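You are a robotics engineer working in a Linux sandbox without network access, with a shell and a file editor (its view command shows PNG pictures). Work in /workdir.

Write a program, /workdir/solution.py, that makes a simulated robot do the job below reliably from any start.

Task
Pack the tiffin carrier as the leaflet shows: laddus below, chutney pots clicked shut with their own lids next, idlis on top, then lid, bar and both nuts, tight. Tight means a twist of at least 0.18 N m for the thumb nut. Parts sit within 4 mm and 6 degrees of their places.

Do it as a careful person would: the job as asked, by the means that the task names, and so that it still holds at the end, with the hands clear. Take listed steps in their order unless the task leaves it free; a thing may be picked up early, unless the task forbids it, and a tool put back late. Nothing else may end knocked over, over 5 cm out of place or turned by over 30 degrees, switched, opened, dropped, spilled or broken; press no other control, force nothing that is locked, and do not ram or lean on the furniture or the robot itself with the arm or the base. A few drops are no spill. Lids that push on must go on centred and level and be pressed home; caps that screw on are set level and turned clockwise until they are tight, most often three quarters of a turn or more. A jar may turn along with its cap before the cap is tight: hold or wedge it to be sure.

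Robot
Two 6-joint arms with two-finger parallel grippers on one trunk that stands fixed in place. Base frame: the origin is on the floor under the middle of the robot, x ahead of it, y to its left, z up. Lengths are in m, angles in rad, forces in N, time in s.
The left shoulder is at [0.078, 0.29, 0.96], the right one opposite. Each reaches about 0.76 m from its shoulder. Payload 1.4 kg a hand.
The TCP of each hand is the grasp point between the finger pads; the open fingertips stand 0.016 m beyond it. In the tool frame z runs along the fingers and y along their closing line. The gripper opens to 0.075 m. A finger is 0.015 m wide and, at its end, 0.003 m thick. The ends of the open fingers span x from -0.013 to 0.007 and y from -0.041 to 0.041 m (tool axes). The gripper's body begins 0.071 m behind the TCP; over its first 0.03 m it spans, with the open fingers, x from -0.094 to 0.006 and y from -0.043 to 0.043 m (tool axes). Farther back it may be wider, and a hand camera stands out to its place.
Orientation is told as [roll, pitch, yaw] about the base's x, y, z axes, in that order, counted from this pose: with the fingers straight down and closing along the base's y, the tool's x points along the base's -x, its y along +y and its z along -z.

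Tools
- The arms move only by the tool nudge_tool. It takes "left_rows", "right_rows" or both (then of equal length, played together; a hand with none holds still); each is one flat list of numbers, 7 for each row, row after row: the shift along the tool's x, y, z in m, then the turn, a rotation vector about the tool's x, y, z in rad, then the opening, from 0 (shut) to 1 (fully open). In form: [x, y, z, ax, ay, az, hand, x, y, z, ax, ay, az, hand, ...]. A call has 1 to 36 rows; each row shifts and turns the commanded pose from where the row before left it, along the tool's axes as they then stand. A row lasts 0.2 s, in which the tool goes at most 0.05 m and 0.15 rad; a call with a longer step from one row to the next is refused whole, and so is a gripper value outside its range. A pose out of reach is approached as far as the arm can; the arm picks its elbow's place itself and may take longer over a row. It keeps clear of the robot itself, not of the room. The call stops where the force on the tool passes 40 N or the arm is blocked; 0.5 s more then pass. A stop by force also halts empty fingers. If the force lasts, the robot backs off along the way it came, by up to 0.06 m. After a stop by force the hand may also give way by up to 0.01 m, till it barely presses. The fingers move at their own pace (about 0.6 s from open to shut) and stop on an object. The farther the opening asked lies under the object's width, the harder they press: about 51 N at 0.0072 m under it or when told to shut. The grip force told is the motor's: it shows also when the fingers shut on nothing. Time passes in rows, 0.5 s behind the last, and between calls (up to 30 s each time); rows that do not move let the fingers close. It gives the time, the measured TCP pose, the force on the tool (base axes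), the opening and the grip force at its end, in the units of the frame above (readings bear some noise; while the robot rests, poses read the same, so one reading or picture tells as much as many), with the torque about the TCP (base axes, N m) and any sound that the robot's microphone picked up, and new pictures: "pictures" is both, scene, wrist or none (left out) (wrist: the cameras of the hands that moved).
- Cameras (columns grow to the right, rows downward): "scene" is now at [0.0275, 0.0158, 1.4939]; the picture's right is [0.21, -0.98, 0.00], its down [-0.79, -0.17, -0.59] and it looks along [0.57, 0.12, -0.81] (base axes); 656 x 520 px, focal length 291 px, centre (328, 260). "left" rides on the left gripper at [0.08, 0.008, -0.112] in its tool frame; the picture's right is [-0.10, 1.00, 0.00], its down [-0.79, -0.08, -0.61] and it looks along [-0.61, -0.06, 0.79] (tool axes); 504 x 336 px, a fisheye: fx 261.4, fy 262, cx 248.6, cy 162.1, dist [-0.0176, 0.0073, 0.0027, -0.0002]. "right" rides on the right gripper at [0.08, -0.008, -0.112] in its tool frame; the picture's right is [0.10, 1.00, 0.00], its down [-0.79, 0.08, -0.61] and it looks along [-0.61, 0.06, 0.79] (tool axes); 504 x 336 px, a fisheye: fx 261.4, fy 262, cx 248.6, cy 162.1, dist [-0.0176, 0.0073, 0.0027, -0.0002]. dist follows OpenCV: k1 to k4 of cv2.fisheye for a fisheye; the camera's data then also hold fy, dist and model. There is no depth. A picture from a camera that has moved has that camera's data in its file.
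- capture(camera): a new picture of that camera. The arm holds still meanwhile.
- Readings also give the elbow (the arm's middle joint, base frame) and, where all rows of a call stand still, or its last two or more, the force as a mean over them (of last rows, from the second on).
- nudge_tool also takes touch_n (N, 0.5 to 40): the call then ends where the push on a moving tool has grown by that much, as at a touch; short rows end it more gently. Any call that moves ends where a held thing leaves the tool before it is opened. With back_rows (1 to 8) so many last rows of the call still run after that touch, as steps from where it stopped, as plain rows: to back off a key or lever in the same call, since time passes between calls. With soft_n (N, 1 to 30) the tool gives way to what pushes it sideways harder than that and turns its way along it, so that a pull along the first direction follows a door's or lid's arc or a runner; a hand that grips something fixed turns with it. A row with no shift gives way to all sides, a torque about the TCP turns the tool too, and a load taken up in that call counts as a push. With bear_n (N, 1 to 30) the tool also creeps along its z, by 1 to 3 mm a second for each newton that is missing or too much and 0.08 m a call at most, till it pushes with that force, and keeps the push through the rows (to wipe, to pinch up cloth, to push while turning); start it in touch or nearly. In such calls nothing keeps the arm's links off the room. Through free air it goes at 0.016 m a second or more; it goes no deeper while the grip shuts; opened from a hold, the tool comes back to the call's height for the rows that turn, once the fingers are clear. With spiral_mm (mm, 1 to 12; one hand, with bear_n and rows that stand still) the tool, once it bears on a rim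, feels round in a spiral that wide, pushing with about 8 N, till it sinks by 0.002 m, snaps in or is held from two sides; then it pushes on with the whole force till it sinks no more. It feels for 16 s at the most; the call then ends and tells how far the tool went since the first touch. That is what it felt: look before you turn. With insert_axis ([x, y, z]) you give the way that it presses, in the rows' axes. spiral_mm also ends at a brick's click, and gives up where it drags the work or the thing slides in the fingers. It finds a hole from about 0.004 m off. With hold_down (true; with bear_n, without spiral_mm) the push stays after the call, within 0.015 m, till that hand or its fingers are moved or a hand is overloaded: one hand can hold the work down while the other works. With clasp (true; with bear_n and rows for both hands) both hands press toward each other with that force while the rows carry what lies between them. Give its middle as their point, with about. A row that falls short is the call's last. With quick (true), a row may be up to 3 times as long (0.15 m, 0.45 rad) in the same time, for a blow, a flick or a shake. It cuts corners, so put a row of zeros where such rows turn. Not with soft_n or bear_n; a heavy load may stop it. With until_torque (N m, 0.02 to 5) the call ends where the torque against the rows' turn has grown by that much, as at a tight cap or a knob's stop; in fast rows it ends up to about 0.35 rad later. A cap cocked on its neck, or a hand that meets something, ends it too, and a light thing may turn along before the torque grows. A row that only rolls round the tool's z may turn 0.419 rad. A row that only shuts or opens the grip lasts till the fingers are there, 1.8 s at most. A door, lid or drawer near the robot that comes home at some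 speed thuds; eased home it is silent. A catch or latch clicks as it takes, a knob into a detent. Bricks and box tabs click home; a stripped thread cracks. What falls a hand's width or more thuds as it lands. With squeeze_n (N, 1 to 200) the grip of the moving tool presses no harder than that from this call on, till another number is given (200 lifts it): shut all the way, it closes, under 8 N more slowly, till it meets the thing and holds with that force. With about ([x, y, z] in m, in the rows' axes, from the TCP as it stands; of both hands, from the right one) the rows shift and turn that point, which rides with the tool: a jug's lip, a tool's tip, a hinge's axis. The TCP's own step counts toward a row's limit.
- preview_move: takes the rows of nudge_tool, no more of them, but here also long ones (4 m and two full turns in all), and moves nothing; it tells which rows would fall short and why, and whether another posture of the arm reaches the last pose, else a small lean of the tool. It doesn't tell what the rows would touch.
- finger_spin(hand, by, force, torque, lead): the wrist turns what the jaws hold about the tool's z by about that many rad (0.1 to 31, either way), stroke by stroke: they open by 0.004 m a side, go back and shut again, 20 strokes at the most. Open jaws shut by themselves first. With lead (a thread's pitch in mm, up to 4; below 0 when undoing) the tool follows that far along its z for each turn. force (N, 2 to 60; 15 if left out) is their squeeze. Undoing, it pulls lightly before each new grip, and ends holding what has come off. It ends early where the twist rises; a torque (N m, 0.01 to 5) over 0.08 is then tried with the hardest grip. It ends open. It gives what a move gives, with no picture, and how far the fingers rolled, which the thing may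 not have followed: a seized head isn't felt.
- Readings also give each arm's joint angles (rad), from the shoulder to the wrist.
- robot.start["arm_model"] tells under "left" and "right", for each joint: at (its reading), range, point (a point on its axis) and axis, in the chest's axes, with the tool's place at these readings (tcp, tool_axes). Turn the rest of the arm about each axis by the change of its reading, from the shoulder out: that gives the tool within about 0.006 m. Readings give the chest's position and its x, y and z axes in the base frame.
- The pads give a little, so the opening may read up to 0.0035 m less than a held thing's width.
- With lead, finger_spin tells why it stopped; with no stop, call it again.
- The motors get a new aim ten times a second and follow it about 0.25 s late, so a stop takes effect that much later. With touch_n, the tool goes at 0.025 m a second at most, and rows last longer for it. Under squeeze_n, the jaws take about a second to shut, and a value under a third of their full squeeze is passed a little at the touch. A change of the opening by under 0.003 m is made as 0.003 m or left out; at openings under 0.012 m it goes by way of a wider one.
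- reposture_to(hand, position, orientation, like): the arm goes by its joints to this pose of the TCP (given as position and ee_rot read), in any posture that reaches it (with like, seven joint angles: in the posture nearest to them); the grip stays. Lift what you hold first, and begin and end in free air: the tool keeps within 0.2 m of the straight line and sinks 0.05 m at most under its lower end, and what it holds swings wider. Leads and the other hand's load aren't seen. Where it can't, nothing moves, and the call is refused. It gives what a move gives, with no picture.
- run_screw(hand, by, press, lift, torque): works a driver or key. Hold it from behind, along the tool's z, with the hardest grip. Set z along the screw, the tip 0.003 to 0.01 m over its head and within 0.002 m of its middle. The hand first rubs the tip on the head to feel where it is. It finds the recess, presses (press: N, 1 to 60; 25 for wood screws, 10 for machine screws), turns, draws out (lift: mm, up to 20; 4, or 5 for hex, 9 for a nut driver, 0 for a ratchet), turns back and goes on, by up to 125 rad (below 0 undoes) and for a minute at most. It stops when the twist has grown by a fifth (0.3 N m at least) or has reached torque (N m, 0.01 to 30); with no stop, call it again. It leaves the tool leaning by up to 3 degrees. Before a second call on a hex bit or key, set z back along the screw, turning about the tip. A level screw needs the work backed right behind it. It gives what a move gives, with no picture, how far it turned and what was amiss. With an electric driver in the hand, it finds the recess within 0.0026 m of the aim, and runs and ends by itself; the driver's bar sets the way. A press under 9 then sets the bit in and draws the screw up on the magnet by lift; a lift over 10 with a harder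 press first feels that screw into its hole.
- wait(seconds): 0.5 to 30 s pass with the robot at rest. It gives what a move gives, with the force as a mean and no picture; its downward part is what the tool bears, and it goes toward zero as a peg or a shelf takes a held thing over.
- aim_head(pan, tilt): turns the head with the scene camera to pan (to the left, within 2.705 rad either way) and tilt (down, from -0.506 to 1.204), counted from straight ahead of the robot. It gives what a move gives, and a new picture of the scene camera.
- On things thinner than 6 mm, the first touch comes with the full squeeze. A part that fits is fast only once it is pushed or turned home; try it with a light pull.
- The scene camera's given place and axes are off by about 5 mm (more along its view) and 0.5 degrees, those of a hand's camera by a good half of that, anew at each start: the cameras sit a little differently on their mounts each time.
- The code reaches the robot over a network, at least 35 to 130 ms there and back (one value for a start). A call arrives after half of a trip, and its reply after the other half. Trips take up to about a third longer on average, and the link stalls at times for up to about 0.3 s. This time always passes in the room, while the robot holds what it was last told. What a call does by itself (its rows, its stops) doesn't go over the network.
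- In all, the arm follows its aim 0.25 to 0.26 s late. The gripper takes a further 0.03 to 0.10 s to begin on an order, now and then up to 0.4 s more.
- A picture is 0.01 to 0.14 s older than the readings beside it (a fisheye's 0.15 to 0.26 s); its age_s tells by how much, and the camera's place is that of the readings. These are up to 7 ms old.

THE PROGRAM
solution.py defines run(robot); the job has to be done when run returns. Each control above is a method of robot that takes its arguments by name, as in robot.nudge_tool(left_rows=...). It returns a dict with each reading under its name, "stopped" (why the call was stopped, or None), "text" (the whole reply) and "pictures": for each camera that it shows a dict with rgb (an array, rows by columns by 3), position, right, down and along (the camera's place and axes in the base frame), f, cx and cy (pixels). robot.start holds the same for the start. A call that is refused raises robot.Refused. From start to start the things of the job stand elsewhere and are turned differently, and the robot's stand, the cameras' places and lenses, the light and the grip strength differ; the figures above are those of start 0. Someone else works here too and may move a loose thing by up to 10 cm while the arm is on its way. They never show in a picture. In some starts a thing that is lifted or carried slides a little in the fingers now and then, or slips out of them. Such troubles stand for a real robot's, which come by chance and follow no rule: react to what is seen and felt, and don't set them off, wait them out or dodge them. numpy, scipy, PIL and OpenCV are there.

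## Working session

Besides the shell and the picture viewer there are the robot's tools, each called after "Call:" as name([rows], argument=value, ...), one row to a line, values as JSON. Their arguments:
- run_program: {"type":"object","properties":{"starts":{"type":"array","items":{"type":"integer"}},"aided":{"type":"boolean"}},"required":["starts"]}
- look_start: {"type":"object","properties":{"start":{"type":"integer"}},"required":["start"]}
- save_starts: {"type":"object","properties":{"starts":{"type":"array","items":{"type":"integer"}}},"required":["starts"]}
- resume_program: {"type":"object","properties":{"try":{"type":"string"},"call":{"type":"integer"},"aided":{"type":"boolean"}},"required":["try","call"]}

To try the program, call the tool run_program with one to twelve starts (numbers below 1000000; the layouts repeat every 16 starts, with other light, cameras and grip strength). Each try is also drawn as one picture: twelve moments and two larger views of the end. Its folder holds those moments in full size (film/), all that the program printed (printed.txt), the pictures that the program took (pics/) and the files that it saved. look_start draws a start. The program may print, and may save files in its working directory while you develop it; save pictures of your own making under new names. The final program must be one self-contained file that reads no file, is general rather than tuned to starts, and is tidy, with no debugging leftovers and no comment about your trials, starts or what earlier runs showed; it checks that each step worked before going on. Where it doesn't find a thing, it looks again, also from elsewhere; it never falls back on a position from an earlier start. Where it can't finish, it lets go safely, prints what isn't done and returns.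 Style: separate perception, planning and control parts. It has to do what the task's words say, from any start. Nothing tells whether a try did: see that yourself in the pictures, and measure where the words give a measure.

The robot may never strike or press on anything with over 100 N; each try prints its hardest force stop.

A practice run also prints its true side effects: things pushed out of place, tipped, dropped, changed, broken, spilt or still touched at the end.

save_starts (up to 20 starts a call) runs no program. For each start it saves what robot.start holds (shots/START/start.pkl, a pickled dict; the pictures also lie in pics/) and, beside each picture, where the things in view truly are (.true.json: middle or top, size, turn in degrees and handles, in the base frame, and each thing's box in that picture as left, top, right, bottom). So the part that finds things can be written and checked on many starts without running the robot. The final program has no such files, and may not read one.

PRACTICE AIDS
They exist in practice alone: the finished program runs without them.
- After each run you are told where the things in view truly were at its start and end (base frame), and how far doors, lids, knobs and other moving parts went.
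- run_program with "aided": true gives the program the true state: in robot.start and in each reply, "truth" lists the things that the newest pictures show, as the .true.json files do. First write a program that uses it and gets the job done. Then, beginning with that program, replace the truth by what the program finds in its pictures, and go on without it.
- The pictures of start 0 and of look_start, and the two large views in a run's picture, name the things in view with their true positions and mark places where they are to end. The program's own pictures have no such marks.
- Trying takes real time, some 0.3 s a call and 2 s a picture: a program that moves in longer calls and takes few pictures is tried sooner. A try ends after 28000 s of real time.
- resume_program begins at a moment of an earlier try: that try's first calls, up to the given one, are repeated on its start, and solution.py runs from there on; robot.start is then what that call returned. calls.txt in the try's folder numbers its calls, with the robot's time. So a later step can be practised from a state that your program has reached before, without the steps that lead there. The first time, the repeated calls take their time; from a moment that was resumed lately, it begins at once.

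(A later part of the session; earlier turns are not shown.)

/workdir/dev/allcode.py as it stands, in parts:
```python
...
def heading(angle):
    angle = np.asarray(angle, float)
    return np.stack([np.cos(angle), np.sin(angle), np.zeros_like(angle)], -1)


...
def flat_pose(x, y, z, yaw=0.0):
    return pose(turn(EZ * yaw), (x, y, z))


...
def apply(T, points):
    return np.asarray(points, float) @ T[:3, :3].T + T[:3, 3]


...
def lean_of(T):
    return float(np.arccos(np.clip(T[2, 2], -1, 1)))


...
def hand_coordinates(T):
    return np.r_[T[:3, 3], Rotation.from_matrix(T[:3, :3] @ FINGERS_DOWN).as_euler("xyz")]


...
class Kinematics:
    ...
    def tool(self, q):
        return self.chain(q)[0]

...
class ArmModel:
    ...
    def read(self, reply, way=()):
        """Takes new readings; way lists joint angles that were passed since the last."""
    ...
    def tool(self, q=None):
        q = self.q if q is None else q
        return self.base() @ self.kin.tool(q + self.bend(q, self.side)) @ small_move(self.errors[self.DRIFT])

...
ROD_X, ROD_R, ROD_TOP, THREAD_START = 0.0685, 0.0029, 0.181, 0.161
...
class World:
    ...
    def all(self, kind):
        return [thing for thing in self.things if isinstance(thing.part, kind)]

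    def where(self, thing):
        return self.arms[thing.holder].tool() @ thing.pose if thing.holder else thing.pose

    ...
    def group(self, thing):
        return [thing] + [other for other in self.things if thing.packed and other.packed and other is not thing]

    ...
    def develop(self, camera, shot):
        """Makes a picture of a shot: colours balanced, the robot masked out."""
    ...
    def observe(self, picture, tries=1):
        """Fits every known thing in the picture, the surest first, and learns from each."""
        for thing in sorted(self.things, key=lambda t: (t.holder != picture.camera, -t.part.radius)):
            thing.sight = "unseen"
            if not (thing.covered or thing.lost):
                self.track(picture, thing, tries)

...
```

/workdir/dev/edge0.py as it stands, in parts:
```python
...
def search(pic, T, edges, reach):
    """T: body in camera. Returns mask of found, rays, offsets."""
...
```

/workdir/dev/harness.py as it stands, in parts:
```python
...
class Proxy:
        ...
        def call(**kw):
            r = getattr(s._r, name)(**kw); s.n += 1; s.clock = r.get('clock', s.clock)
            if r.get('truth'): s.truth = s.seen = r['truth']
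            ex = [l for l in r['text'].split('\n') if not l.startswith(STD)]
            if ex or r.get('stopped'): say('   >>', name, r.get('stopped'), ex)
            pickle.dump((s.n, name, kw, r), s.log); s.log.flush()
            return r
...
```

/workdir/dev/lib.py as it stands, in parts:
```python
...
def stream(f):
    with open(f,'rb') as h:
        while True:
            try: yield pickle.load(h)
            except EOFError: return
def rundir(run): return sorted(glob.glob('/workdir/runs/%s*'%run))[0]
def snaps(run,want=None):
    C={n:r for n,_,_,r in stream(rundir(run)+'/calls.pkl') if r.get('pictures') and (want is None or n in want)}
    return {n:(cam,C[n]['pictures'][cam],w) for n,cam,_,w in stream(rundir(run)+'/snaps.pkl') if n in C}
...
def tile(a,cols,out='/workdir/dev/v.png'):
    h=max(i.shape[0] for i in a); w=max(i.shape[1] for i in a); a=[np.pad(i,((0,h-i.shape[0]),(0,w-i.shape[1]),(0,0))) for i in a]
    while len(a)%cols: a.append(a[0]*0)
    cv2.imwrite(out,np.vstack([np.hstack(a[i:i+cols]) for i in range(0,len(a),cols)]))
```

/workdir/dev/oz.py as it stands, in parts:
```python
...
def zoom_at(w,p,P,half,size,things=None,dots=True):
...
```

```bash
cd /workdir && sed -n '/STEP 22/,/\[585\]/p' runs/022_start7/log.txt | grep -v pulse | cut -c1-200 | sed 's/dq \[[^]]*\]//; s/bend [0-9.]*//' | head -60
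```

```text
[506] STEP 22 putting on a nut
[507]   move r 24 [ 585. -338.  798.] err [-1.3  2.6 -4. ] 0.4deg   F [-2.3, 1.2, -1.2] w 39.6
[508] look r cam 1.9mm 0.06deg tra:86 fra:51 bar:69 nut:70 nut:100 pot!28
[509]   move r 7 [ 588. -340.  770.] err [1.5 1.3 2.1] 0.4deg   F [4.1, 0.1, -0.3] w 39.6
[511] look r cam 0.7mm 0.06deg tra:75 fra:75 nut:55 nut:85
[513]   move r 7 [ 581. -341.  792.] err [-4.5  1.  -7.9] 1.3deg   F [11.3, -1.2, -0.4] w 24.8
[514] look r cam 0.8mm 0.10deg tra:82 bar:65 nut:60(0.5,0.7) nut:100 lid:56
[516]   move r 35 [321.  76. 961.] err [1.4 3.7 1.3] 1.1deg   F [3.2, 4.4, 1.3] w 24.8
[517] look r cam 0.4mm 0.10deg tra:100 bar:52 nut:67(1.2,2.0) lid:100
[520]   move r 4 [321.  72. 955.] err [ 0.8 -1.2  5.7] 0.7deg   F [1.4, 1.1, -0.6] w 24.8
[521] look r cam 0.3mm 0.04deg tra:100 bar:55 nut:50(0.4,0.1) lid:100
[524]   move r 7 [320.  72. 944.] err [0.2 0.1 6.8] 0.9deg   F [-0.6, -0.8, 1.2] w 24.8
[525] look r cam 0.2mm 0.01deg tra:100 bar:54 lid:94
[526]   move r 8 [319.  70. 955.] err [-2.  -2.7 -1.3] 0.6deg   F [3.2, 3.3, 1.1] w 24.8
[527]   move r 3 [320.  70. 950.] err [ 0.1 -2.6  0. ] 0.2deg   F [-5.0, -6.5, -3.9] w 24.8
[528] look r cam 0.1mm 0.03deg tra:100 bar:52 lid:100
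[530]   move r 8 [321.  72. 944.] err [-0.   0.1  6.8] 0.9deg   F [-0.4, 0.0, 2.0] w 24.8
[531] look r cam 0.1mm 0.01deg tra:100 bar:62 lid:97
[532]   move r 8 [321.  72. 960.] err [ 0.4 -0.2  4.3] 0.5deg   F [-1.2, -0.8, -1.2] w 24.8
[533]   move r 4 [323.  74. 951.] err [2.5 0.4 2.1] 0.9deg   F [-4.2, -6.0, -4.2] w 24.8
[534] look r cam 0.5mm 0.06deg tra:100 bar:62 nut:50(0.1,0.3) lid:100
[543]   move r 8 [321.  74. 944.] err [-0.1 -0.4  6.8] 0.6deg   F [-4.9, -5.2, -2.2] w 24.8
[544] look r cam 0.3mm 0.06deg tra:100 nut:52(0.1,0.1) lid:97
[545]   move r 8 [320.  74. 962.] err [0.1 0.3 5.9] 0.8deg   F [0.8, 1.4, 1.2] w 24.8
[546]   move r 4 [318.  73. 953.] err [-0.2  0.   3. ] 0.5deg   F [2.9, 4.7, 3.0] w 24.8
[547] look r cam 0.1mm 0.04deg tra:100 bar:52 nut:50(0.1,0.1) lid:100
[552]   move r 8 [319.  73. 944.] err [0.  0.4 6.5] 0.9deg   F [-0.4, -1.5, -0.7] w 24.8
[553] look r cam 0.2mm 0.02deg tra:100 bar:56 lid:97
[554]   move r 8 [319.  72. 958.] err [-0.4  0.1  2.9] 0.4deg   F [-2.6, -2.6, -2.7] w 24.8
[555]   move r 4 [321.  68. 948.] err [ 0.8 -1.3 -2.2] 0.6deg   F [-0.2, -2.0, -1.9] w 24.8
[556] look r cam 0.2mm 0.06deg tra:100 lid:100
[560]   move r 7 [320.  70. 944.] err [ 0.7 -0.1  6.2] 0.7deg   F [-1.5, -2.5, 0.2] w 24.8
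[561] look r cam 0.1mm 0.01deg tra:100 bar:56 lid:97
[562]   move r 8 [320.  70. 959.] err [-0.1 -0.3  3.7] 0.4deg   F [5.1, 6.3, 3.4] w 24.8
[563]   move r 4 [322.  71. 950.] err [-0.6 -0.3 -0.3] 0.1deg   F [0.8, 1.8, -0.3] w 24.8
[564] look r cam 0.1mm 0.02deg tra:100 bar:66 nut:59(0.3,0.4) lid:100
[567]   move r 8 [323.  72. 944.] err [0.1 0.  6. ] 0.8deg   F [-1.8, -1.7, 0.4] w 24.8
[568] look r cam 0.1mm 0.03deg tra:100 bar:57 lid:95
[569]   move r 8 [323.  72. 957.] err [0.4 0.1 0.9] 0.1deg   F [3.4, 5.7, 1.7] w 24.8
[570]   move r 4 [319.  74. 945.] err [ 0.2 -0.9 -5.3] 0.6deg   F [-0.4, -2.1, -3.4] w 24.8
[571] look r cam 0.4mm 0.06deg tra:100 lid:100
[584]   move r 8 [318.  75. 943.] err [-0.2 -0.1  4.3] 0.5deg   F [-3.4, -3.5, -2.7] w 24.8
[585] look r cam 0.2mm 0.02deg tra:100 nut:50(0.4,1.3) lid:100
```

```bash
cd /workdir && cat dev/nz.py; cat dev/tz.py
```

```text
# usage: nz.py cols half size side z run:call:call  zoom at one rod at height z (mm); raw without dots if half<0
exec(open('/workdir/dev/oz.py').read().split("if __name__")[0])
ims=[]; cols,half,size,side,z=[float(a) for a in sys.argv[1:6]]
for spec in sys.argv[6:]:
    run,*ns=spec.split(':'); ns=list(map(int,ns)); S=snaps(run,ns)
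    for n in ns:
        cam,shot,w=S[n]; p=w.develop(cam,shot); w.observe(p,2)
        im=zoom_at(w,p,apply(w.all(Frame)[0].pose,[side*ROD_X,0,z/1e3]),abs(half)/1e3,int(size),dots=half>0); cv2.putText(im,'%d'%n,(5,18),0,.55,(0,255,255),2); ims.append(im)
tile(ims,int(cols))
# usage: tz.py cols half size name run:call:call  zoom on a thing (name substring), raw if half<0
exec(open('/workdir/dev/oz.py').read().split("if __name__")[0])
ims=[]; cols,half,size=[float(a) for a in sys.argv[1:4]]
for spec in sys.argv[5:]:
    run,*ns=spec.split(':'); ns=list(map(int,ns)); S=snaps(run,ns)
    for n in ns:
        cam,shot,w=S[n]; p=w.develop(cam,shot); w.observe(p,2)
        ts=[t for t in w.things if sys.argv[4].rstrip('$') in t.part.name and (not sys.argv[4].endswith('$') or t.part.name.endswith(sys.argv[4][:-1]))]
        t=min(ts,key=lambda t:np.linalg.norm(w.where(t)[:3,3]-w.arms[cam].tool()[:3,3]))
        im=zoom_at(w,p,apply(w.where(t),EZ*t.part.face),abs(half)/1e3,int(size),dots=half>0); cv2.putText(im,'%d'%n,(5,18),0,.55,(0,255,255),2); ims.append(im)
tile(ims,int(cols))
```

```bash
cd /workdir && python3 dev/tz.py 4 35 350 nut 022_start7:508:511:514:517:521:525:544:585; sed -n '/\[585\]/,/STEP 23/p' runs/022_start7/log.txt | grep -E "nut does|LEAVE|LOCATE|spin|TRUE|w 3[0-9]" | cut -c1-90 | head -30
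```

```text
[612] the nut does not go onto the rods
[720] the nut does not go onto the rods
[735]   move r 10 [ 591. -337.  824.] err [-1.6  0.5  5.7] 0.3deg dq [  1.  -6. -11.  22. 
[735]   LOCATE nut
[736]   move r 9 [ 586. -321.  807.] err [ 1.3  0.4 -1.9] 0.4deg dq [  1.  10. -10.   3.  
[738]   move r 23 [ 601. -291.  801.] err [-4.2 -0.4 -1.5] 1.1deg dq [-1.  3. -3. 19. -2. 
[740]   move r 7 [ 604. -289.  767.] err [-0.9  1.3 -0.9] 0.1deg dq [ 2. -3. 10. -5. -0.  
[860] the nut does not go onto the rods
[920]   spin -3.05 of -3.05 err [ 3.3 -2.8 -1.6] twist 0.27 w 24.6 []
[925]   spin 3.01 of 3.02 err [-0.9 -3.2 -2. ] twist -0.05 w 37.7 ['172.5']
[927]   move r 6 [317.  77. 936.] err [0.1 0.7 1.4] 0.2deg dq [ -1.   3. -10.   6.  -3.  -
[930]   spin -3.20 of -3.20 err [-1.9 -2.  -1.5] twist 0.15 w 25.3 ['172.5']
[933]   spin 3.19 of 3.20 err [-1.2 -3.5 -2.3] twist -0.11 w 37.5 ['172.0']
[935]   move r 3 [316.  76. 933.] err [-0.3 -0.8 -1.9] 0.5deg dq [1. 3. 2. 2. 4. 0.] bend 
[940]   spin -3.25 of -3.25 err [-2.1 -1.3 -1.6] twist 0.19 w 25.3 ['172.0']
[943]   spin 3.24 of 3.24 err [-0.7 -3.  -1.2] twist -0.15 w 37.3 ['171.5']
[945]   move r 3 [318.  75. 934.] err [ 0.2 -2.2 -0.2] 0.6deg dq [-1.  2. -4. 10.  4.  1.]
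[950]   spin -3.20 of -3.20 err [-2.8 -0.2 -1.2] twist 0.17 w 25.1 ['171.5']
[953]   spin 3.18 of 3.18 err [-1.1 -2.3 -1.9] twist -0.16 w 38.0 ['171.0']
[960]   spin -3.24 of -3.25 err [-3.  -0.1 -1.3] twist 0.16 w 24.8 ['171.0']
[963]   spin 3.23 of 3.23 err [-2.  -3.4 -1.8] twist -0.17 w 38.0 ['170.5']
[965]   move r 3 [316.  77. 933.] err [-1.3  0.4 -0.1] 0.2deg dq [ 3.  2. -4.  4.  1.  5.]
[971]   spin -3.25 of -3.25 err [-2.4 -0.6 -1.4] twist 0.16 w 24.8 ['170.5']
[974]   spin 3.27 of 3.27 err [-0.5 -2.4 -1.5] twist -0.15 w 38.0 ['170.0']
[979]   spin -3.25 of -3.25 err [-1.8 -0.7 -1.3] twist 0.15 w 25.3 ['170.0']
[982]   spin 3.28 of 3.28 err [-0.3 -3.1 -1.5] twist -0.18 w 37.3 ['169.4']
[989]   spin -3.30 of -3.30 err [-2.4 -0.6 -1.2] twist 0.19 w 25.5 ['169.4']
[992]   spin 3.29 of 3.30 err [-0.3 -2.2 -2.3] twist -0.14 w 37.5 ['168.9']
[994]   move r 4 [317.  78. 933.] err [-0.1  1.7  2.2] 0.5deg dq [ 2. -3. -4. -2.  0. -1.]
[997]   spin -3.29 of -3.30 err [-2.   0.1 -0.9] twist 0.15 w 25.1 ['168.9']
```

View /workdir/dev/v.png

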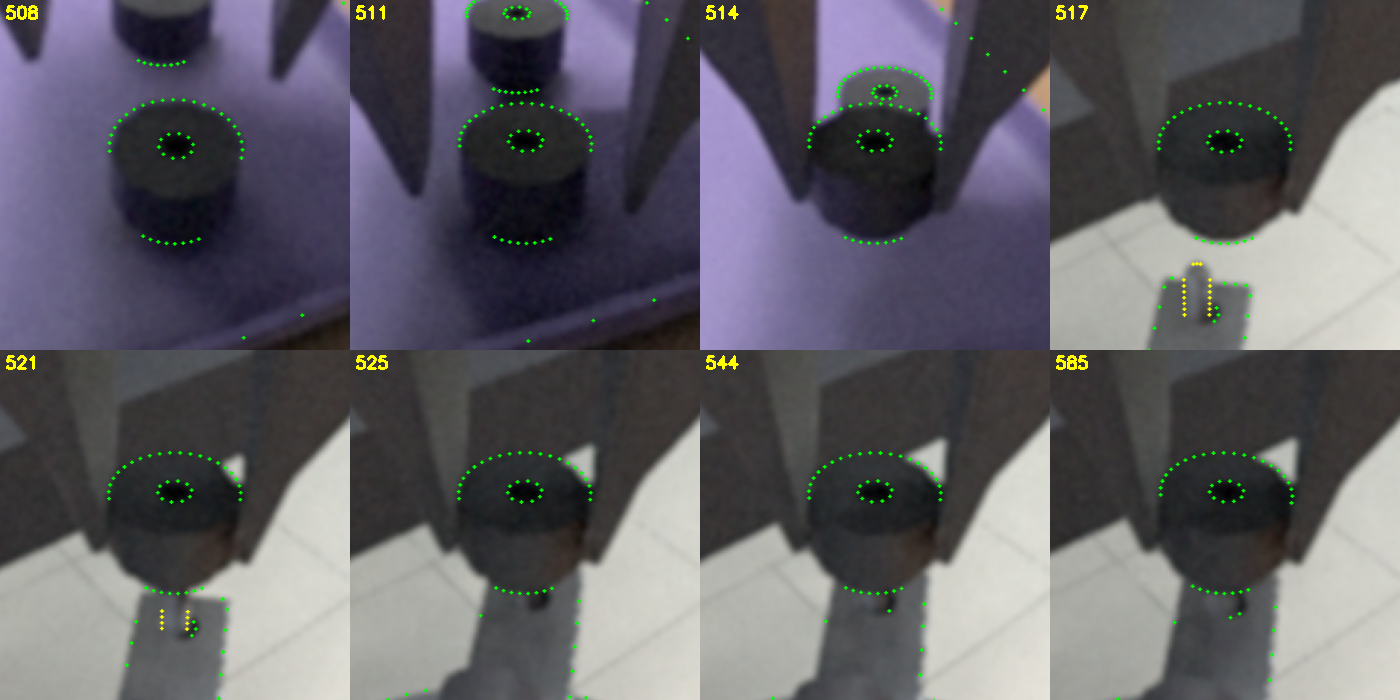

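```bash
cd /workdir && cat > dev/nutoff.py <<'EOF'
exec(open('/workdir/dev/lib.py').read())
import re
for run in sys.argv[1:]:
    lines = open(rundir(run) + '/log.txt').read().split('\n'); on = False; dips = []
    for i, l in enumerate(lines):
        if 'STEP 22' in l: on = True
        if 'STEP 24' in l: on = False
        m = re.match(r'\[(\d+)\]\s+settle (\w+).*-> \[(.*)\]', l)
        if on and m and 'move' in lines[i + 1] and 'look' in lines[i + 2] and re.search(r'w 2[45]', lines[i + 1]):
            e = [float(v) for v in re.search(r'err \[(.*?)\]', lines[i + 1]).group(1).split()]; z = float(re.search(r'\[[^\]]* (\d+)\.\] err', lines[i + 1]).group(1))
            if 925 < z < 948: dips.append((int(m.group(1)), e[2], [float(v) for v in m.group(3).split()][:2]))
    want = {d[0] for d in dips}; out = []
    for n, name, kw, r in stream(rundir(run) + '/calls.pkl'):
        T = r.get('truth') or []
        f = [x for x in T if x['name'] == 'tiffin frame']; fr = f[0] if f else locals().get('fr')
        if n in want or n - 1 in want and name == 'capture': pass
        if n in want:
            nuts = [np.array(x['centre']) for x in T if 'nut' in x['name'] and x['centre'][2] > .922]
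            if 'right_ee_rot' in r: yaw = r['right_ee_rot'][2]
            if not nuts: out.append('%d ?' % n); continue
            F = flat_pose(*fr['centre'][:2], .74, np.radians(fr['yaw'])); rod = min(apply(F, [[ROD_X, 0, 0], [-ROD_X, 0, 0]]), key=lambda p: np.linalg.norm((p - nuts[0])[:2]))
            d = (nuts[0] - rod) * 1e3; dz = [x for x in dips if x[0] == n][0]
            out.append('%d(%.1f,%.1f h%.0f e%.0f)' % (n, d @ heading(yaw), d @ heading(yaw + np.pi / 2), d[2] - 181 - 8.5, dz[1]))
        if 'right_ee_rot' in r: yaw = r['right_ee_rot'][2]
    print(run, ' '.join(out))
EOF
python3 dev/nutoff.py 022_start{2,3,5,7,8}
```

```text
022_start2 537 ? 650 ?
022_start3 547 ? 553 ? 560 ? 649 ?
022_start5 592 ? 688 ? 695 ? 704 ? 712 ? 718 ? 724 ?
022_start7 523 ? 529 ? 542 ? 551 ? 559 ? 566 ? 583 ? 589 ? 603 ? 609 ? 619 ? 630 ? 646 ? 657 ? 664 ? 678 ? 686 ? 699 ? 707 ? 717 ? 761 ? 775 ? 791 ? 801 ? 812 ? 820 ? 832 ? 841 ? 850 ? 857 ? 867 ? 874 ? 884 ? 890 ? 901 ? 911 ? 917 ? 1024 ? 1035 ? 1042 ? 1054 ? 1064 ? 1079 ? 1093 ? 1100 ? 1107 ? 1114 ? 1121 ? 1130 ? 1138 ?
022_start8 681 ? 688 ? 807 ? 813 ? 820 ? 825 ? 830 ? 835 ? 845 ? 851 ? 856 ? 866 ? 874 ? 880 ? 887 ? 893 ? 901 ? 907 ?
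```

```bash
cd /workdir && cat > dev/nutoff.py <<'EOF'
exec(open('/workdir/dev/lib.py').read())
import re
for run in sys.argv[1:]:
    lines = open(rundir(run) + '/log.txt').read().split('\n'); on = False; dips = []
    for i, l in enumerate(lines):
        if 'STEP 22' in l: on = True
        if 'STEP 24' in l: on = False
        m = re.match(r'\[(\d+)\]\s+settle (\w+).*-> \[(.*)\]', l)
        if on and m and 'move' in lines[i + 1] and 'look' in lines[i + 2] and re.search(r'w 2[45]', lines[i + 1]):
            z = float(re.search(r'\[[^\]]* (\d+)\.\] err', lines[i + 1]).group(1))
            if 925 < z < 948: dips.append(int(m.group(1)) + 2)
    out = []
    for n, cam, _, w in stream(rundir(run) + '/snaps.pkl'):
        if n in dips:
            nut = [t for t in w.all(Nut) if t.holder][0]; N = w.where(nut)[:3, 3]; F = w.all(Frame)[0].pose
            rod = min(apply(F, [[ROD_X, 0, ROD_TOP], [-ROD_X, 0, ROD_TOP]]), key=lambda p: np.linalg.norm((p - N)[:2])); c = hand_coordinates(w.arms['right'].tool()); d = (N - rod) * 1e3
            out.append('%s%d(%.1f,%.1f,%.1f)' % ('*' if d[2] < -4 else '', n, d @ heading(c[5]), d @ heading(c[5] + np.pi / 2), d[2]) + (' tilt %.2f lean %.2f\n   ' % (c[4], lean_of(w.where(nut))) if d[2] < -4 else ''))
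    print(run, ' '.join(out))
EOF
python3 dev/nutoff.py 022_start{2,3,5,7,8}
```

```text
022_start2 *539(0.2,0.6,-7.9) tilt -0.50 lean 0.03
    *652(0.2,0.6,-7.0) tilt -0.50 lean 0.03
   
022_start3 549(0.4,0.6,-0.8) 555(0.0,0.4,-0.5) *562(1.7,-0.5,-8.0) tilt -0.39 lean 0.03
    *651(0.5,-0.9,-8.0) tilt -0.40 lean 0.02
   
022_start5 *594(0.4,0.2,-4.9) tilt -0.50 lean 0.03
    690(-0.1,0.4,-3.8) 697(0.4,0.2,-1.8) 706(1.3,0.9,-1.4) 714(-1.3,1.6,-0.4) 720(-1.3,-1.0,-0.5) *726(1.3,-0.6,-8.3) tilt -0.49 lean 0.03
   
022_start7 525(-0.1,0.4,-1.6) 531(-0.2,0.2,-1.4) 544(1.0,-1.2,-1.4) 553(1.8,0.8,-1.8) 561(-0.9,1.4,-2.0) 568(-1.6,-0.6,-2.3) 585(3.9,0.0,-3.7) 591(0.8,3.5,-2.6) 605(-3.0,-2.0,-2.2) 611(-0.8,-3.6,-1.7) 621(-0.4,0.6,-2.2) 632(-0.3,-0.2,-2.0) 648(1.2,-8.7,-2.2) 659(1.9,0.4,-1.9) 666(-1.6,-2.9,-2.1) 680(-1.8,-2.4,1.0) 688(2.9,-6.3,-1.8) 701(0.4,-3.8,-1.7) 709(-4.0,-4.0,-1.7) 719(-0.9,-4.5,-0.8) 763(0.0,2.4,-1.4) 777(0.2,0.3,-1.3) 793(2.1,-0.1,-1.8) 803(1.0,3.0,-1.5) 814(-1.6,2.3,-2.0) 822(-1.1,-1.4,-1.7) 834(3.2,0.9,-2.3) 843(-0.5,4.4,-2.0) 852(-3.5,-1.2,-1.3) 859(0.4,-3.2,-1.3) 869(0.4,0.2,-1.9) 876(0.4,-0.4,-2.1) 886(1.5,-3.1,-2.1) 892(1.3,2.7,-1.2) 903(-1.6,1.8,-1.5) 913(-1.1,-3.6,-1.0) *919(4.1,0.4,-10.2) tilt -0.29 lean 0.01
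    1026(1.0,2.8,3.1) *1037(0.2,0.4,-4.4) tilt 0.01 lean 0.01
    1044(-3.2,-1.9,7.0) 1056(-1.4,1.0,-1.0) 1066(0.0,1.4,-0.1) 1081(1.3,-1.4,0.9) *1095(1.3,2.4,-7.2) tilt -0.00 lean 0.01
    1102(-5.7,2.4,-2.2) 1109(-9.9,2.2,1.2) 1116(-9.7,0.4,0.9) 1123(-11.0,4.1,3.8) 1132(0.0,-0.1,9.7) *1140(-1.2,-0.7,-5.3) tilt -0.30 lean 0.04
   
022_start8 683(0.4,0.5,-1.3) *690(1.2,-0.4,-8.1) tilt -0.39 lean 0.02
    809(-0.1,-0.4,0.1) 815(-0.0,0.0,-1.2) 822(1.3,-2.5,-0.8) 827(1.7,1.2,-1.0) 832(-1.4,1.1,-2.1) 837(-1.1,-0.9,-2.8) 847(3.6,0.6,-1.6) 853(-0.4,4.0,-1.7) 858(-3.5,0.0,-1.7) 868(-0.1,-3.4,-1.9) 876(0.4,-0.1,-2.6) 882(-0.1,0.8,-2.1) 889(1.1,-0.4,-2.6) 895(1.9,1.7,-2.1) 903(-1.3,2.0,-1.9) *909(-0.4,-1.1,-8.6) tilt -0.40 lean 0.02
   
```

```bash
cd /workdir && sed -n '/^class Thing/,$p' src/e_world.py
```

```text
class Thing:
    def __init__(self, part, T, slot):
        self.part = part
        self.pose = T           # in the holder's tool frame while it is held, else in the base frame
        self.slot = slot
        self.holder = None
        self.packed = False     # moves along with the frame
        self.done = False       # is where the leaflet wants it
        self.covered = False    # no longer worth looking for
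        self.home = T           # where it last stood loose
        self.lost = False
        self.sight = "unseen"   # in the last picture: "seen", "missed" or "unseen"
        self.share = 0.0
        self.credit = 0         # times seen, less times missed

    def __repr__(self):
        return self.part.name

    @property
    def opening(self):
        """Of the fingers on their way to it."""
        return self.part.width + (self.part.release + 0.002 if self.packed else self.part.spare)


class World:
    def __init__(self, start):
        self.arms = {hand: ArmModel(start, hand) for hand in HANDS}
        self.slots = {"left": slice(0, 36), "right": slice(36, 72), "scene": slice(72, 78)}
        self.doubt = np.diag(np.r_[ArmModel.SPREAD, ArmModel.SPREAD, 0.005, 0.005, 0.008, [0.01] * 3] ** 2)
        self.scene_error = np.zeros(6)
        self.last_q = {hand: arm.q for hand, arm in self.arms.items()}
        self.gains = {camera: (np.ones(3), 0) for camera in self.slots}
        self.things = []

    # ---- state ----

    def add(self, part, T, spread):
        n = len(self.doubt)
        self.things.append(Thing(part, T, slice(n, n + 6)))
        self.doubt = np.pad(self.doubt, (0, 6))
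        self.doubt[n:, n:] = np.diag(spread ** 2)
        return self.things[-1]

    def remove(self, thing):
        self.things.remove(thing)
        self.doubt[thing.slot] = 0
        self.doubt[:, thing.slot] = 0

    def state(self):
        return (self.doubt.copy(), self.scene_error, [arm.errors.copy() for arm in self.arms.values()],
                [thing.pose for thing in self.things])

    def restore(self, state):
        """Forgets what was learnt since that state."""
        self.doubt, self.scene_error = state[0].copy(), state[1]
        for arm, errors in zip(self.arms.values(), state[2]):
            arm.errors = errors.copy()
        for thing, T in zip(self.things, state[3]):
            thing.pose = T

    def all(self, kind):
        return [thing for thing in self.things if isinstance(thing.part, kind)]

    def where(self, thing):
        return self.arms[thing.holder].tool() @ thing.pose if thing.holder else thing.pose

    def camera(self, picture):
        if picture.camera == "scene":
            return picture.stated @ small_move(self.scene_error)
        return self.arms[picture.camera].camera()

    def cans(self, without=()):
        """Bulk of the things, in the base frame."""
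        return np.vstack([placed_cans([], np.eye(4))] + [placed_cans(thing.part.cans(), self.where(thing))
                                                         for thing in self.things if not (thing in without or thing.lost)])

    def ground(self, point):
        """Height of the tray or table under a point."""
        for tray in self.all(Tray):
            x, y, _ = np.abs(apply(inverse(tray.pose), point))
            if x < TRAY_HALF_X and y < TRAY_HALF_Y:
                return TABLE_Z + TRAY_FLOOR
        return TABLE_Z

    def hand_motion(self, hand):
        J = np.zeros((6, len(self.doubt)))
        if hand:
            J[:, self.slots[hand]] = self.arms[hand].sensitivity()
        return J

    def camera_motion(self, picture):
        J = self.hand_motion(picture.camera if picture.camera in HANDS else None)
        last = self.slots[picture.camera].stop
        J[:, last - 6:last] = adjoint(self.camera(picture))
        return J

    def relative_motion(self, thing, motion):
        """How a thing moves (in its own frame) with the state, against something that has this motion."""
        J = adjoint(inverse(self.where(thing))) @ (self.hand_motion(thing.holder) - motion)
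        J[:, thing.slot] += np.eye(6)
        return J

    def correct(self, x):
        for hand, arm in self.arms.items():
            arm.errors = arm.errors + x[self.slots[hand]]
        self.scene_error = self.scene_error + x[self.slots["scene"]]
        for thing in self.things:
            thing.pose = thing.pose @ small_move(x[thing.slot])

    def loosen(self, things, spread, about_pose=None):
        """These things may have moved together by so much, in the axes of a pose (else of the first)."""
        about_pose = self.where(things[0]) if about_pose is None else about_pose
        G = np.zeros((len(self.doubt), 6))
        for thing in things:
            G[thing.slot] = adjoint(inverse(self.where(thing)) @ about_pose) * spread
        self.doubt += G @ G.T

    def group(self, thing):
        return [thing] + [other for other in self.things if thing.packed and other.packed and other is not thing]

    def hand_over(self, thing, holder):
        """Lets a thing ride with a hand, or with the table if the holder is None."""
        T, J = self.where(thing), self.relative_motion(thing, self.hand_motion(holder))
        self.doubt[thing.slot] = J @ self.doubt
        self.doubt[:, thing.slot] = self.doubt @ J.T
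        thing.holder = holder
        thing.pose = inverse(self.arms[holder].tool()) @ T if holder else T

    def put(self, thing, T, spread, on=None):
        """Sets a thing's pose (base frame) afresh; if it rests on another, it shares that one's doubt."""
        thing.pose, thing.holder, thing.lost = T, None, False
        thing.packed, thing.done = bool(on) or isinstance(thing.part, Frame), False
        J = np.zeros((6, len(self.doubt)))
        if on:
            J[:, on.slot] = adjoint(inverse(T) @ on.pose)
        self.doubt[thing.slot] = J @ self.doubt
        self.doubt[:, thing.slot] = self.doubt @ J.T
        self.doubt[thing.slot, thing.slot] += np.diag(spread ** 2)

    def set_down(self, thing):
        """A thing has come to stand level on the table or a tray, about under where it left the hand."""
        T = self.where(thing)
        self.put(thing, flat_pose(*T[:2, 3], self.ground(T[:3, 3]), yaw_of(T)), first_spread(thing.part))

    def let_drift(self):
        """What the arm models do not explain changes as the arms move."""
        for hand, arm in self.arms.items():
            keep = 0.98 * np.exp(-np.linalg.norm((arm.q - self.last_q[hand]) * [3, 3, 3, 2, 2, 1]))
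            index = np.arange(len(self.doubt))[self.slots[hand]][ArmModel.DRIFT]
            arm.errors[ArmModel.DRIFT] *= keep
            self.doubt[index] *= keep
            self.doubt[:, index] *= keep
            self.doubt[index, index] += (1 - keep ** 2) * ArmModel.DRIFT_SPREAD ** 2
            self.last_q[hand] = arm.q

    # ---- pictures ----

    def develop(self, camera, shot):
        """Makes a picture of a shot: colours balanced, the robot masked out."""
        (old, weight), (new, count) = self.gains[camera], colour_gains(shot)
        if count:
            self.gains[camera] = (old * weight + new * count) / (weight + count), weight + count
        picture = Picture(camera, shot, self.gains[camera][0])
        self.let_drift()
        to_camera = inverse(self.camera(picture))
        for hand, arm in self.arms.items():
            if hand == camera:
                picture.cover(carried(to_camera @ arm.tool(), hand_spheres(arm.opening)[:-len(CAMERA_BOOM)]), 4)
            else:
                picture.cover(carried(to_camera, arm.spheres()), 5)
        return picture

    def shown(self, picture, part, T, without):
        """Which points of a part's outline are in plain view at this pose."""
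        camera = self.camera(picture)
        eye = apply(inverse(T), camera[:3, 3])
        points = joined(part.outline(eye))[0]
        seen = apply(inverse(camera) @ T, points)
        shown = (seen[:, 2] > 0.02) & (np.linalg.norm(seen, axis=1) < (1.5 if picture.camera == "scene" else 0.55))
        if (shown & picture.is_free(picture.pixel(seen))).sum() < 8:
            return np.zeros(len(points), bool)
        if part.period:
            shown &= ~hidden(points, eye, np.array(part.cans()), -0.0007)
        return shown & ~hidden(apply(T, points) + 0.0015 * EZ, camera[:3, 3], self.cans(without), 0.001)

    def observe(self, picture, tries=1):
        """Fits every known thing in the picture, the surest first, and learns from each."""
        for thing in sorted(self.things, key=lambda t: (t.holder != picture.camera, -t.part.radius)):
            thing.sight = "unseen"
            if not (thing.covered or thing.lost):
                self.track(picture, thing, tries)

    def track(self, picture, thing, tries=1):
        shown = self.shown(picture, thing.part, self.where(thing), [thing])
        if not shown.any():
            return
        J = self.relative_motion(thing, self.camera_motion(picture))
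        doubt = J @ self.doubt @ J.T + np.diag(on_level(0.001, 0.015 if thing.part.period else 0.0) ** 2)
        guess = inverse(self.camera(picture)) @ self.where(thing)
        if isinstance(thing.part, Tray) and np.trace(doubt[:3, :3]) > 0.005 ** 2:
            guess, doubt = rough_tray_pose(picture, guess, doubt)
        best, dice = None, np.random.default_rng(0)
        for attempt in range(tries):
            off = dice.multivariate_normal(np.zeros(6), doubt, check_valid="ignore") * (attempt > 0)
            sighting = Sighting(picture, thing.part, guess @ small_move(off), doubt, shown)
            if best is None or sighting.support > best.support:
                best = sighting
            if best.share > 0.8:
                break
        thing.share, thing.sight = best.share, "unseen"
        if best.expected < max(12, 0.2 * len(shown)):
            return
        if best.share >= GOOD_SHARE:
            thing.sight = "seen"
            thing.credit += 1
            self.fuse(picture, thing, best)
        elif best.share < 0.35:
            thing.sight = "missed"
            thing.credit -= 1

    def regain(self, picture, thing, spread, about_pose=None):
        """Looks for a thing in a wider range round where it should be."""
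        before, sight, share = self.state(), thing.sight, thing.share
        self.loosen([thing], spread, about_pose)
        self.track(picture, thing, 10)
        if thing.sight != "seen" or thing.share < share + 0.05:
            self.restore(before)
            thing.sight, thing.share = sight, share

    def fuse(self, picture, thing, sighting):
        def linearised():
            miss = move_of(inverse(self.where(thing)) @ self.camera(picture) @ sighting.pose)
            H = sighting.rows @ self.relative_motion(thing, self.camera_motion(picture))
            return sighting.rows @ miss + sighting.rest, H, H @ self.doubt @ H.T + np.eye(len(H))

        miss, H, S = linearised()
        if miss @ np.linalg.solve(S, miss) > 30:
            if thing.holder:
                self.loosen([thing], all_round(0.002, 0.04))
            elif thing.packed:
                self.loosen(self.group(thing), on_level(0.002, 0.02))
                self.loosen([thing], all_round(0.0005, 0.005) * (not isinstance(thing.part, Frame)))
            elif not isinstance(thing.part, Tray):
                self.loosen([thing], on_level(0.003, 0.03 if thing.part.period else 0.0))
            miss, H, S = linearised()
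        noise = max(1.0, miss @ np.linalg.solve(S, miss) / 12)
        x = np.zeros(len(self.doubt))
        for _ in range(2):
            miss, H, S = linearised()
            gain = np.linalg.solve(S + (noise ** 2 - 1) * np.eye(len(H)), H @ self.doubt).T
            step = gain @ (miss + H @ x) - x
            self.correct(step)
            x += step
        self.doubt -= gain @ H @ self.doubt
        self.doubt = (self.doubt + self.doubt.T) / 2

    # ---- finding things afresh ----

    def top_view(self, picture, colour, centre, half):
        """Cells on a level through the centre: their places, which have the colour, which are in view."""
        ticks = np.arange(-half, half, CELL)
        places = (grid(ticks, ticks, [0.0]) + centre).reshape(len(ticks), len(ticks), 3)
        seen = apply(inverse(self.camera(picture)), places)
        at = picture.pixel(seen)
        free = picture.is_free(at) & (seen[..., 2] > 0.02)
        return places, np.float32(free & picture.has_colour(at, colour)), np.float32(free)

    def find_trays(self, picture):
        """Poses of the trays that show in the picture."""
        places, purple, _ = self.top_view(picture, "purple", np.array([0.55, 0.0, TABLE_Z + TRAY_RIM]), 0.85)
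        purple = cv2.morphologyEx(np.uint8(purple), cv2.MORPH_OPEN, np.ones((3, 3), np.uint8))
        labels, count = ndimage.label(ndimage.binary_closing(purple, iterations=3))
        poses = []
        for label in range(1, count + 1):
            points = np.float32(places[labels == label][:, :2])
            if len(points) * CELL ** 2 > 0.025:
                (x, y), size, angle = cv2.minAreaRect(points)
                if 0.27 < min(size) and max(size) < 0.38:
                    poses.append(flat_pose(x, y, TABLE_Z, wrap(np.radians(angle), np.pi / 2)))
        return poses

    def patches(self, picture, part, centre, half):
        """Places and turns at which a patch of the part's colour has about its shape, the best first."""
        places, coloured, free = self.top_view(picture, part.colour, centre + EZ * part.face, half + 0.09)
        cans = np.array(part.cans(), float)
        size = int((np.abs(cans[:, 0]) + cans[:, 3]).max() / CELL) + 6
        cells = grid(*[np.arange(-size, size + 1) * CELL] * 2, [0.0])
        yaws = np.arange(0, part.period, np.pi / 18) if part.period else [0.0]
        scores = []
        for yaw in yaws:
            local = cells @ turn(EZ * yaw)
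            outside = (np.linalg.norm(local[:, None, :2] - cans[:, :2], axis=2) - cans[:, 3]).min(1)
            score = 0.0
            for sign, kernel in ((1, (outside < 0) & (outside > -0.025)), (-1, (outside > 0.003) & (outside < 0.011))):
                kernel = np.float32(kernel.reshape(2 * size + 1, -1)) / kernel.sum()
                score += sign * cv2.filter2D(coloured, -1, kernel) / np.maximum(cv2.filter2D(free, -1, kernel), 0.6)
            scores.append(score)
        best = np.max(scores, 0)
        near = np.abs(places - centre)[..., :2].max(-1) < half
        peaks = np.argwhere(near & (best > 0.22) & (best >= ndimage.maximum_filter(best, 11)))
        peaks = sorted(map(tuple, peaks), key=lambda cell: -best[cell])[:10]
        return [(places[cell], yaws[np.argmax([score[cell] for score in scores])]) for cell in peaks]

    def is_vacant(self, part, T):
        return not any(self.overlaps(part, T, other.part, other.pose) for other in self.things
                       if not (other.lost or other.holder))

    def find(self, picture, part, centre, half, level=None):
        """Poses at which a part that is not yet known shows near a place, the clearest first."""
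        level_at = self.ground if level is None else lambda point: level
        found = []
        for place, yaw in self.patches(picture, part, np.r_[centre[:2], level_at(centre)], half):
            T = flat_pose(*place[:2], level_at(place), yaw)
            if not self.is_vacant(part, T):
                continue
            camera, shown = self.camera(picture), self.shown(picture, part, T, [])
            if shown.sum() < 0.4 * len(shown):
                continue
            doubt = np.diag(np.array([0.004, 0.004, 0.001, 0.004, 0.004, 0.1 if part.period else 0.0]) ** 2)
            sighting = Sighting(picture, part, inverse(camera) @ T, doubt, shown, lenient=False)
            if sighting.share > 0.6 and sighting.expected > 0.4 * len(shown):
                T = camera @ sighting.pose
                found.append((sighting.support, flat_pose(*T[:2, 3], level_at(place), yaw_of(T))))
        return [T for _, T in sorted(found, key=lambda pair: -pair[0])]

    def refind(self, picture, thing, half=0.13, centre=None):
        """Looks for a thing that may have been moved; the carrier moves as a whole."""
        carrying, old = thing.packed and thing.part.period, thing.pose
        group = self.group(thing) if carrying else [thing]
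        for member in group:
            member.lost = True
        found = self.find(picture, thing.part, old[:3, 3] if centre is None else centre, half,
                          old[2, 3] if carrying else None)
        for member in group:
            member.lost = False
        if found:
            new = min(found[0] @ thing.part.turns(), key=lambda T: gap(T, old)[1])
            if carrying:
                for member in group:
                    member.pose = new @ inverse(old) @ member.pose
                self.loosen(group, first_spread(thing.part))
            else:
                self.put(thing, new, first_spread(thing.part))
            self.track(picture, thing)
        return bool(found)

    @staticmethod
    def overlaps(part, T, other, other_T):
        if isinstance(other, Tray) or not -other.height + 0.005 < other_T[2, 3] - T[2, 3] < part.height - 0.005:
            return False
        return any(np.linalg.norm((apply(other_T, [x, y, 0]) - T[:3, 3])[:2]) < 0.8 * (r + part.radius)
                   for x, y, _, r, _, _ in other.cans() if not (other.height > part.height + 0.01 and r > 0.05
                                                                and T[2, 3] > other_T[2, 3] + 0.001))

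    def seat_evidence(self, picture, tin):
        """Positive where a tin shows the two seats of the pots, negative where it shows dividers."""
        T = inverse(self.camera(picture)) @ self.where(tin)
        eye = inverse(T)[:3, 3]
        seats = [ring(np.array([s * SEAT_X, 0, SEAT_H]), SEAT_R, "steel", 40) for s in (1, -1)]
        walls = [line(-0.05 * a + EZ * DIVIDER_H, 0.05 * a + EZ * DIVIDER_H, b, "steel", 40) for a, b in ((EX, EY), (EY, EX))]
        means = []
        for points, _, out, _ in (joined(seats), joined(walls)):
            strength, free = picture.line_strength(apply(T, points), out @ T[:3, :3].T)
            free &= ~hidden(points, eye, np.array(tin.part.cans()), 0.001)
            if free.sum() < 20:
                return 0.0
            means.append(np.median(strength[free]))
        return float(means[0] - means[1])
```

```bash
cd /workdir && cat > dev/rz.py <<'EOF'
# usage: rz.py cols half size run:call...  zoom at the rod tip nearest to the hand; raw if half<0
exec(open('/workdir/dev/oz.py').read().split("if __name__")[0])
ims=[]; cols,half,size=[float(a) for a in sys.argv[1:4]]
for spec in sys.argv[4:]:
    run,*ns=spec.split(':'); ns=list(map(int,ns)); S=snaps(run,ns)
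    for n in ns:
        cam,shot,w=S[n]; p=w.develop(cam,shot); w.observe(p,2)
        tip=min(apply(w.all(Frame)[0].pose,[[ROD_X,0,.178],[-ROD_X,0,.178]]),key=lambda q:np.linalg.norm(q-w.arms[cam].tool()[:3,3]))
        im=zoom_at(w,p,tip,abs(half)/1e3,int(size),dots=half>0); cv2.putText(im,'%s %d'%(run[-1],n),(5,18),0,.55,(0,255,255),2); ims.append(im)
tile(ims,int(cols))
EOF
for s in 2 3 5 8; do sed -n '/STEP 22/,/STEP 24/p' runs/022_start$s/log.txt | grep -E "STEP|look" | grep -A6 STEP | cut -c1-110 | sed -n '5,6p;13,14p'; done
```

```text
[534] look r cam 0.3mm 0.13deg tra:100 fra:58 nut:97(0.2,0.2) lid:74
[536] look r cam 0.2mm 0.09deg tra:100 fra:79 nut:100(0.2,0.2) lid:81
[646] look r cam 0.3mm 0.05deg tra:100 bar:79 nut:86(0.2,0.1) lid:100
[648] look r cam 0.3mm 0.05deg tra:100 bar:100 nut:83(0.1,0.2) lid:100
[540] look r cam 0.6mm 0.11deg tra:100 bar:72 nut:62(0.1,0.2) lid:96
[543] look r cam 0.2mm 0.05deg tra:100 bar:77 nut:59(0.2,0.2) lid:100
[644] look r cam 0.5mm 0.05deg tra:100 fra!0 bar!30 nut:90(0.3,0.6) lid:76
[646] look r cam 0.3mm 0.05deg tra:100 nut:93(0.2,0.2) lid:84
[587] look r cam 0.9mm 0.07deg tra:100 bar:79(0.8,0.9) lid:100
[589] look r cam 0.3mm 0.05deg tra:100 bar:86 nut:71(0.8,1.1) lid:100
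[680] look r cam 0.4mm 0.09deg tra:100 fra!0 bar:56 nut:90(0.3,0.6) lid:74
[683] look r cam 0.9mm 0.09deg tra:100 bar:61 nut:93(0.0,0.2) lid:75
[675] look r cam 0.9mm 0.08deg tra:100 bar:52 nut:86(0.1,0.2) lid:100
[677] look r cam 0.6mm 0.06deg tra:100 bar:69 nut:69(0.3,0.1) lid:100
[801] look r cam 0.4mm 0.09deg tra:100 fra!0 nut:100 nut:97(0.4,0.2) lid:62
[803] look r cam 0.2mm 0.03deg tra:100 bar:51(3.8,0.7) nut:100(0.2,0.0)
```

```bash
cd /workdir && sed -n '/def seek_edges/,/^class Thing/p' src/d_picture.py; grep -n "SHADES\|GOOD_SHARE" src/d_picture.py | head
```

```text
    def seek_edges(self, at, tangent, normal, rows, reach, lenient=True):
        """How far outward the best edge lies from each pixel, within reach; NaN where there is none.
        If lenient, a step in brightness will do where a coloured part has its own colour behind it."""
        steps = np.arange(-reach - 1.5, reach + 1.6, 0.5)
        scan, steps = at[:, None] + steps[:, None] * normal[:, None], steps[3:-3]
        weights = self.is_free(scan[:, 3:-3]) * np.exp(-0.5 * (steps / reach) ** 2)
        fall, bright = self.falls(scan, tangent, rows[:, None]), 110 * np.abs(self.falls(scan, tangent, GLARE_ROW))
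        fall = np.where(rows[:, None] == SHADE_ROW["shiny"], np.hypot(np.maximum(fall, 0), bright), fall)
        offset, found = self.best_peaks(fall, LEAST_CONTRAST[rows, None], steps, weights)
        grey_offset, on_grey = self.best_peaks(bright, 2.5, steps, weights)
        on_grey &= ~found & ((rows == SHADE_ROW["steel"]) & (reach < 3.6) | (rows < SHADE_ROW["purple"]) & lenient)
        offset, found = np.where(on_grey, grey_offset, offset), found | on_grey
        inner, outer = self.shade_at(at[:, None] + (offset[:, None] + [-2.5, 2.5])[..., None] * normal[:, None], GLARE_ROW).T
        return np.where(found, offset - (inner - outer), np.nan)


def rough_tray_pose(picture, guess, doubt):
    """The pose near a poor guess that has purple inside the tray's rim and wood round it, and its doubt."""
    points, _, out, _ = joined(Tray().outline(None))
    pixels = np.moveaxis(np.indices(picture.free.shape)[::-1], 0, -1)
    signs = (np.float32(picture.has_colour(pixels, "purple")) - picture.has_colour(pixels, "wood")) * picture.free
    dice, best, spread = np.random.default_rng(0), np.zeros(6), 1.5 * doubt
    for margin in (0.024, 0.016, 0.010, 0.007, 0.005, 0.004):
        offs = dice.multivariate_normal(best, spread, 700, check_valid="ignore")
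        R = Rotation.from_rotvec(offs[:, 3:]).as_matrix().transpose(0, 2, 1)
        scores = -0.002 * (offs @ np.linalg.pinv(doubt) * offs).sum(1)
        for k in (-1.0, -0.4, 0.4, 1.0):
            seen = apply(guess, (points + k * margin * out) @ R + offs[:, None, :3])
            scores -= np.sign(k) * signs[picture.index(picture.pixel(seen))].mean(1) / 4
        elite = offs[np.argsort(-scores)[:35]]
        best, spread = elite.mean(0), 1.5 * np.cov(elite.T) + 0.002 * doubt
    return guess @ small_move(best), spread + 0.01 * doubt


class Sighting:
    """The pose of a part in the camera's frame, fitted to its edges in one picture."""

    def __init__(self, picture, part, guess, doubt, shown, lenient=True):
        self.pose, self.support, self.share = guess, 0, 0.0
        self.expected = 0
        reach = None
        while reach != 2.0:
            R = self.pose[:3, :3]
            points, along, out, rows = (a[shown] for a in joined(part.outline(inverse(self.pose)[:3, 3])))
            seen = apply(self.pose, points)
            at, tangent, normal = picture.project_edges(seen, along @ R.T, out @ R.T)
            scale = picture.focal[0] / np.linalg.norm(seen, axis=1)
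            if reach is None:
                reach = self.first_reach(points, scale, doubt)
            else:
                reach = max(0.6 * reach, 2.0)
            free = picture.is_free(at)
            offset = picture.seek_edges(at, tangent, normal, rows, reach, lenient)
            found = free & ~np.isnan(offset)
            self.expected = int(free.sum())
            if found.sum() < 6:
                return
            edge = at[found] + offset[found, None] * normal[found]
            planes = unit(np.cross(picture.ray(edge), along[found] @ R.T))
            planes *= (np.sign((planes * (out[found] @ R.T)).sum(1)) * scale[found])[:, None]
            spacing = np.median(np.linalg.norm(np.diff(at, axis=0), axis=1))
            for width in (reach / 2, reach / 3, max(reach / 5, 0.6)):
                miss = (planes * apply(self.pose, points[found])).sum(1)
                local = planes @ self.pose[:3, :3]
                J = np.c_[local, np.cross(points[found], local)]
                weight = min(spacing / 3, 1.0) / (1 + (miss / (2 * width)) ** 2) ** 2 / max(width * 0.8, PIXEL_NOISE) ** 2
                H, slope = self.information(J, miss, weight, normal[found])
                moved = move_of(inverse(guess) @ self.pose)
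                step = doubt @ np.linalg.solve(np.eye(6) + H @ doubt, H @ moved - slope) - moved
                self.pose = guess @ small_move(moved + step)
        values, axes = np.linalg.eigh(H)
        sure = values > 1e-9 * values[-1]
        self.rows = (axes[:, sure] * np.sqrt(values[sure])).T
        self.rest = -(axes[:, sure] / np.sqrt(values[sure])).T @ (slope + H @ step)
        self.support = int((np.abs(miss + J @ step) < 0.8).sum())
        self.share = self.support / self.expected

    @staticmethod
    def first_reach(points, scale, doubt):
        spread = [np.trace(G @ doubt @ G.T) for G in (np.c_[np.eye(3), -skew(p)] for p in points[::7])]
        return float(np.clip(2.0 * np.sqrt(max(spread)) * np.median(scale), 3.5, 40.0))

    @staticmethod
    def information(J, miss, weight, normals):
        """Normal equations, less what a common bias of the edges or of the shape could explain."""
        bias = np.c_[0.25 * np.ones(len(J)), 0.12 * normals, J * np.r_[[0.00012] * 3, [0.002] * 3]]
        A = np.c_[J, miss]
        cross = A.T @ (bias * weight[:, None])
        M = A.T @ (A * weight[:, None]) - cross @ np.linalg.solve(np.eye(9) + bias.T @ (bias * weight[:, None]), cross.T)
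        return M[:6, :6], M[:6, 6]


5:SHADES = {"orange": (0.7, 0.0, -0.7), "pale": (0.0, 0.7, -0.7), "green": (-0.5, 0.8, -0.3),
7:SHADE_ROW = {name: i for i, name in enumerate([*SHADES, "steel", "shiny"])}
62:        self.shades = np.vstack([self.rgb @ np.float32(v) for v in SHADES.values()] + [-chroma, -chroma, glare])
```

```bash
cd /workdir && python3 dev/rz.py 5 -22 290 022_start2:534:646 022_start3:540:644 022_start5:587:680 022_start8:675:801 022_start7:517:521
```

```text
(no output)
```

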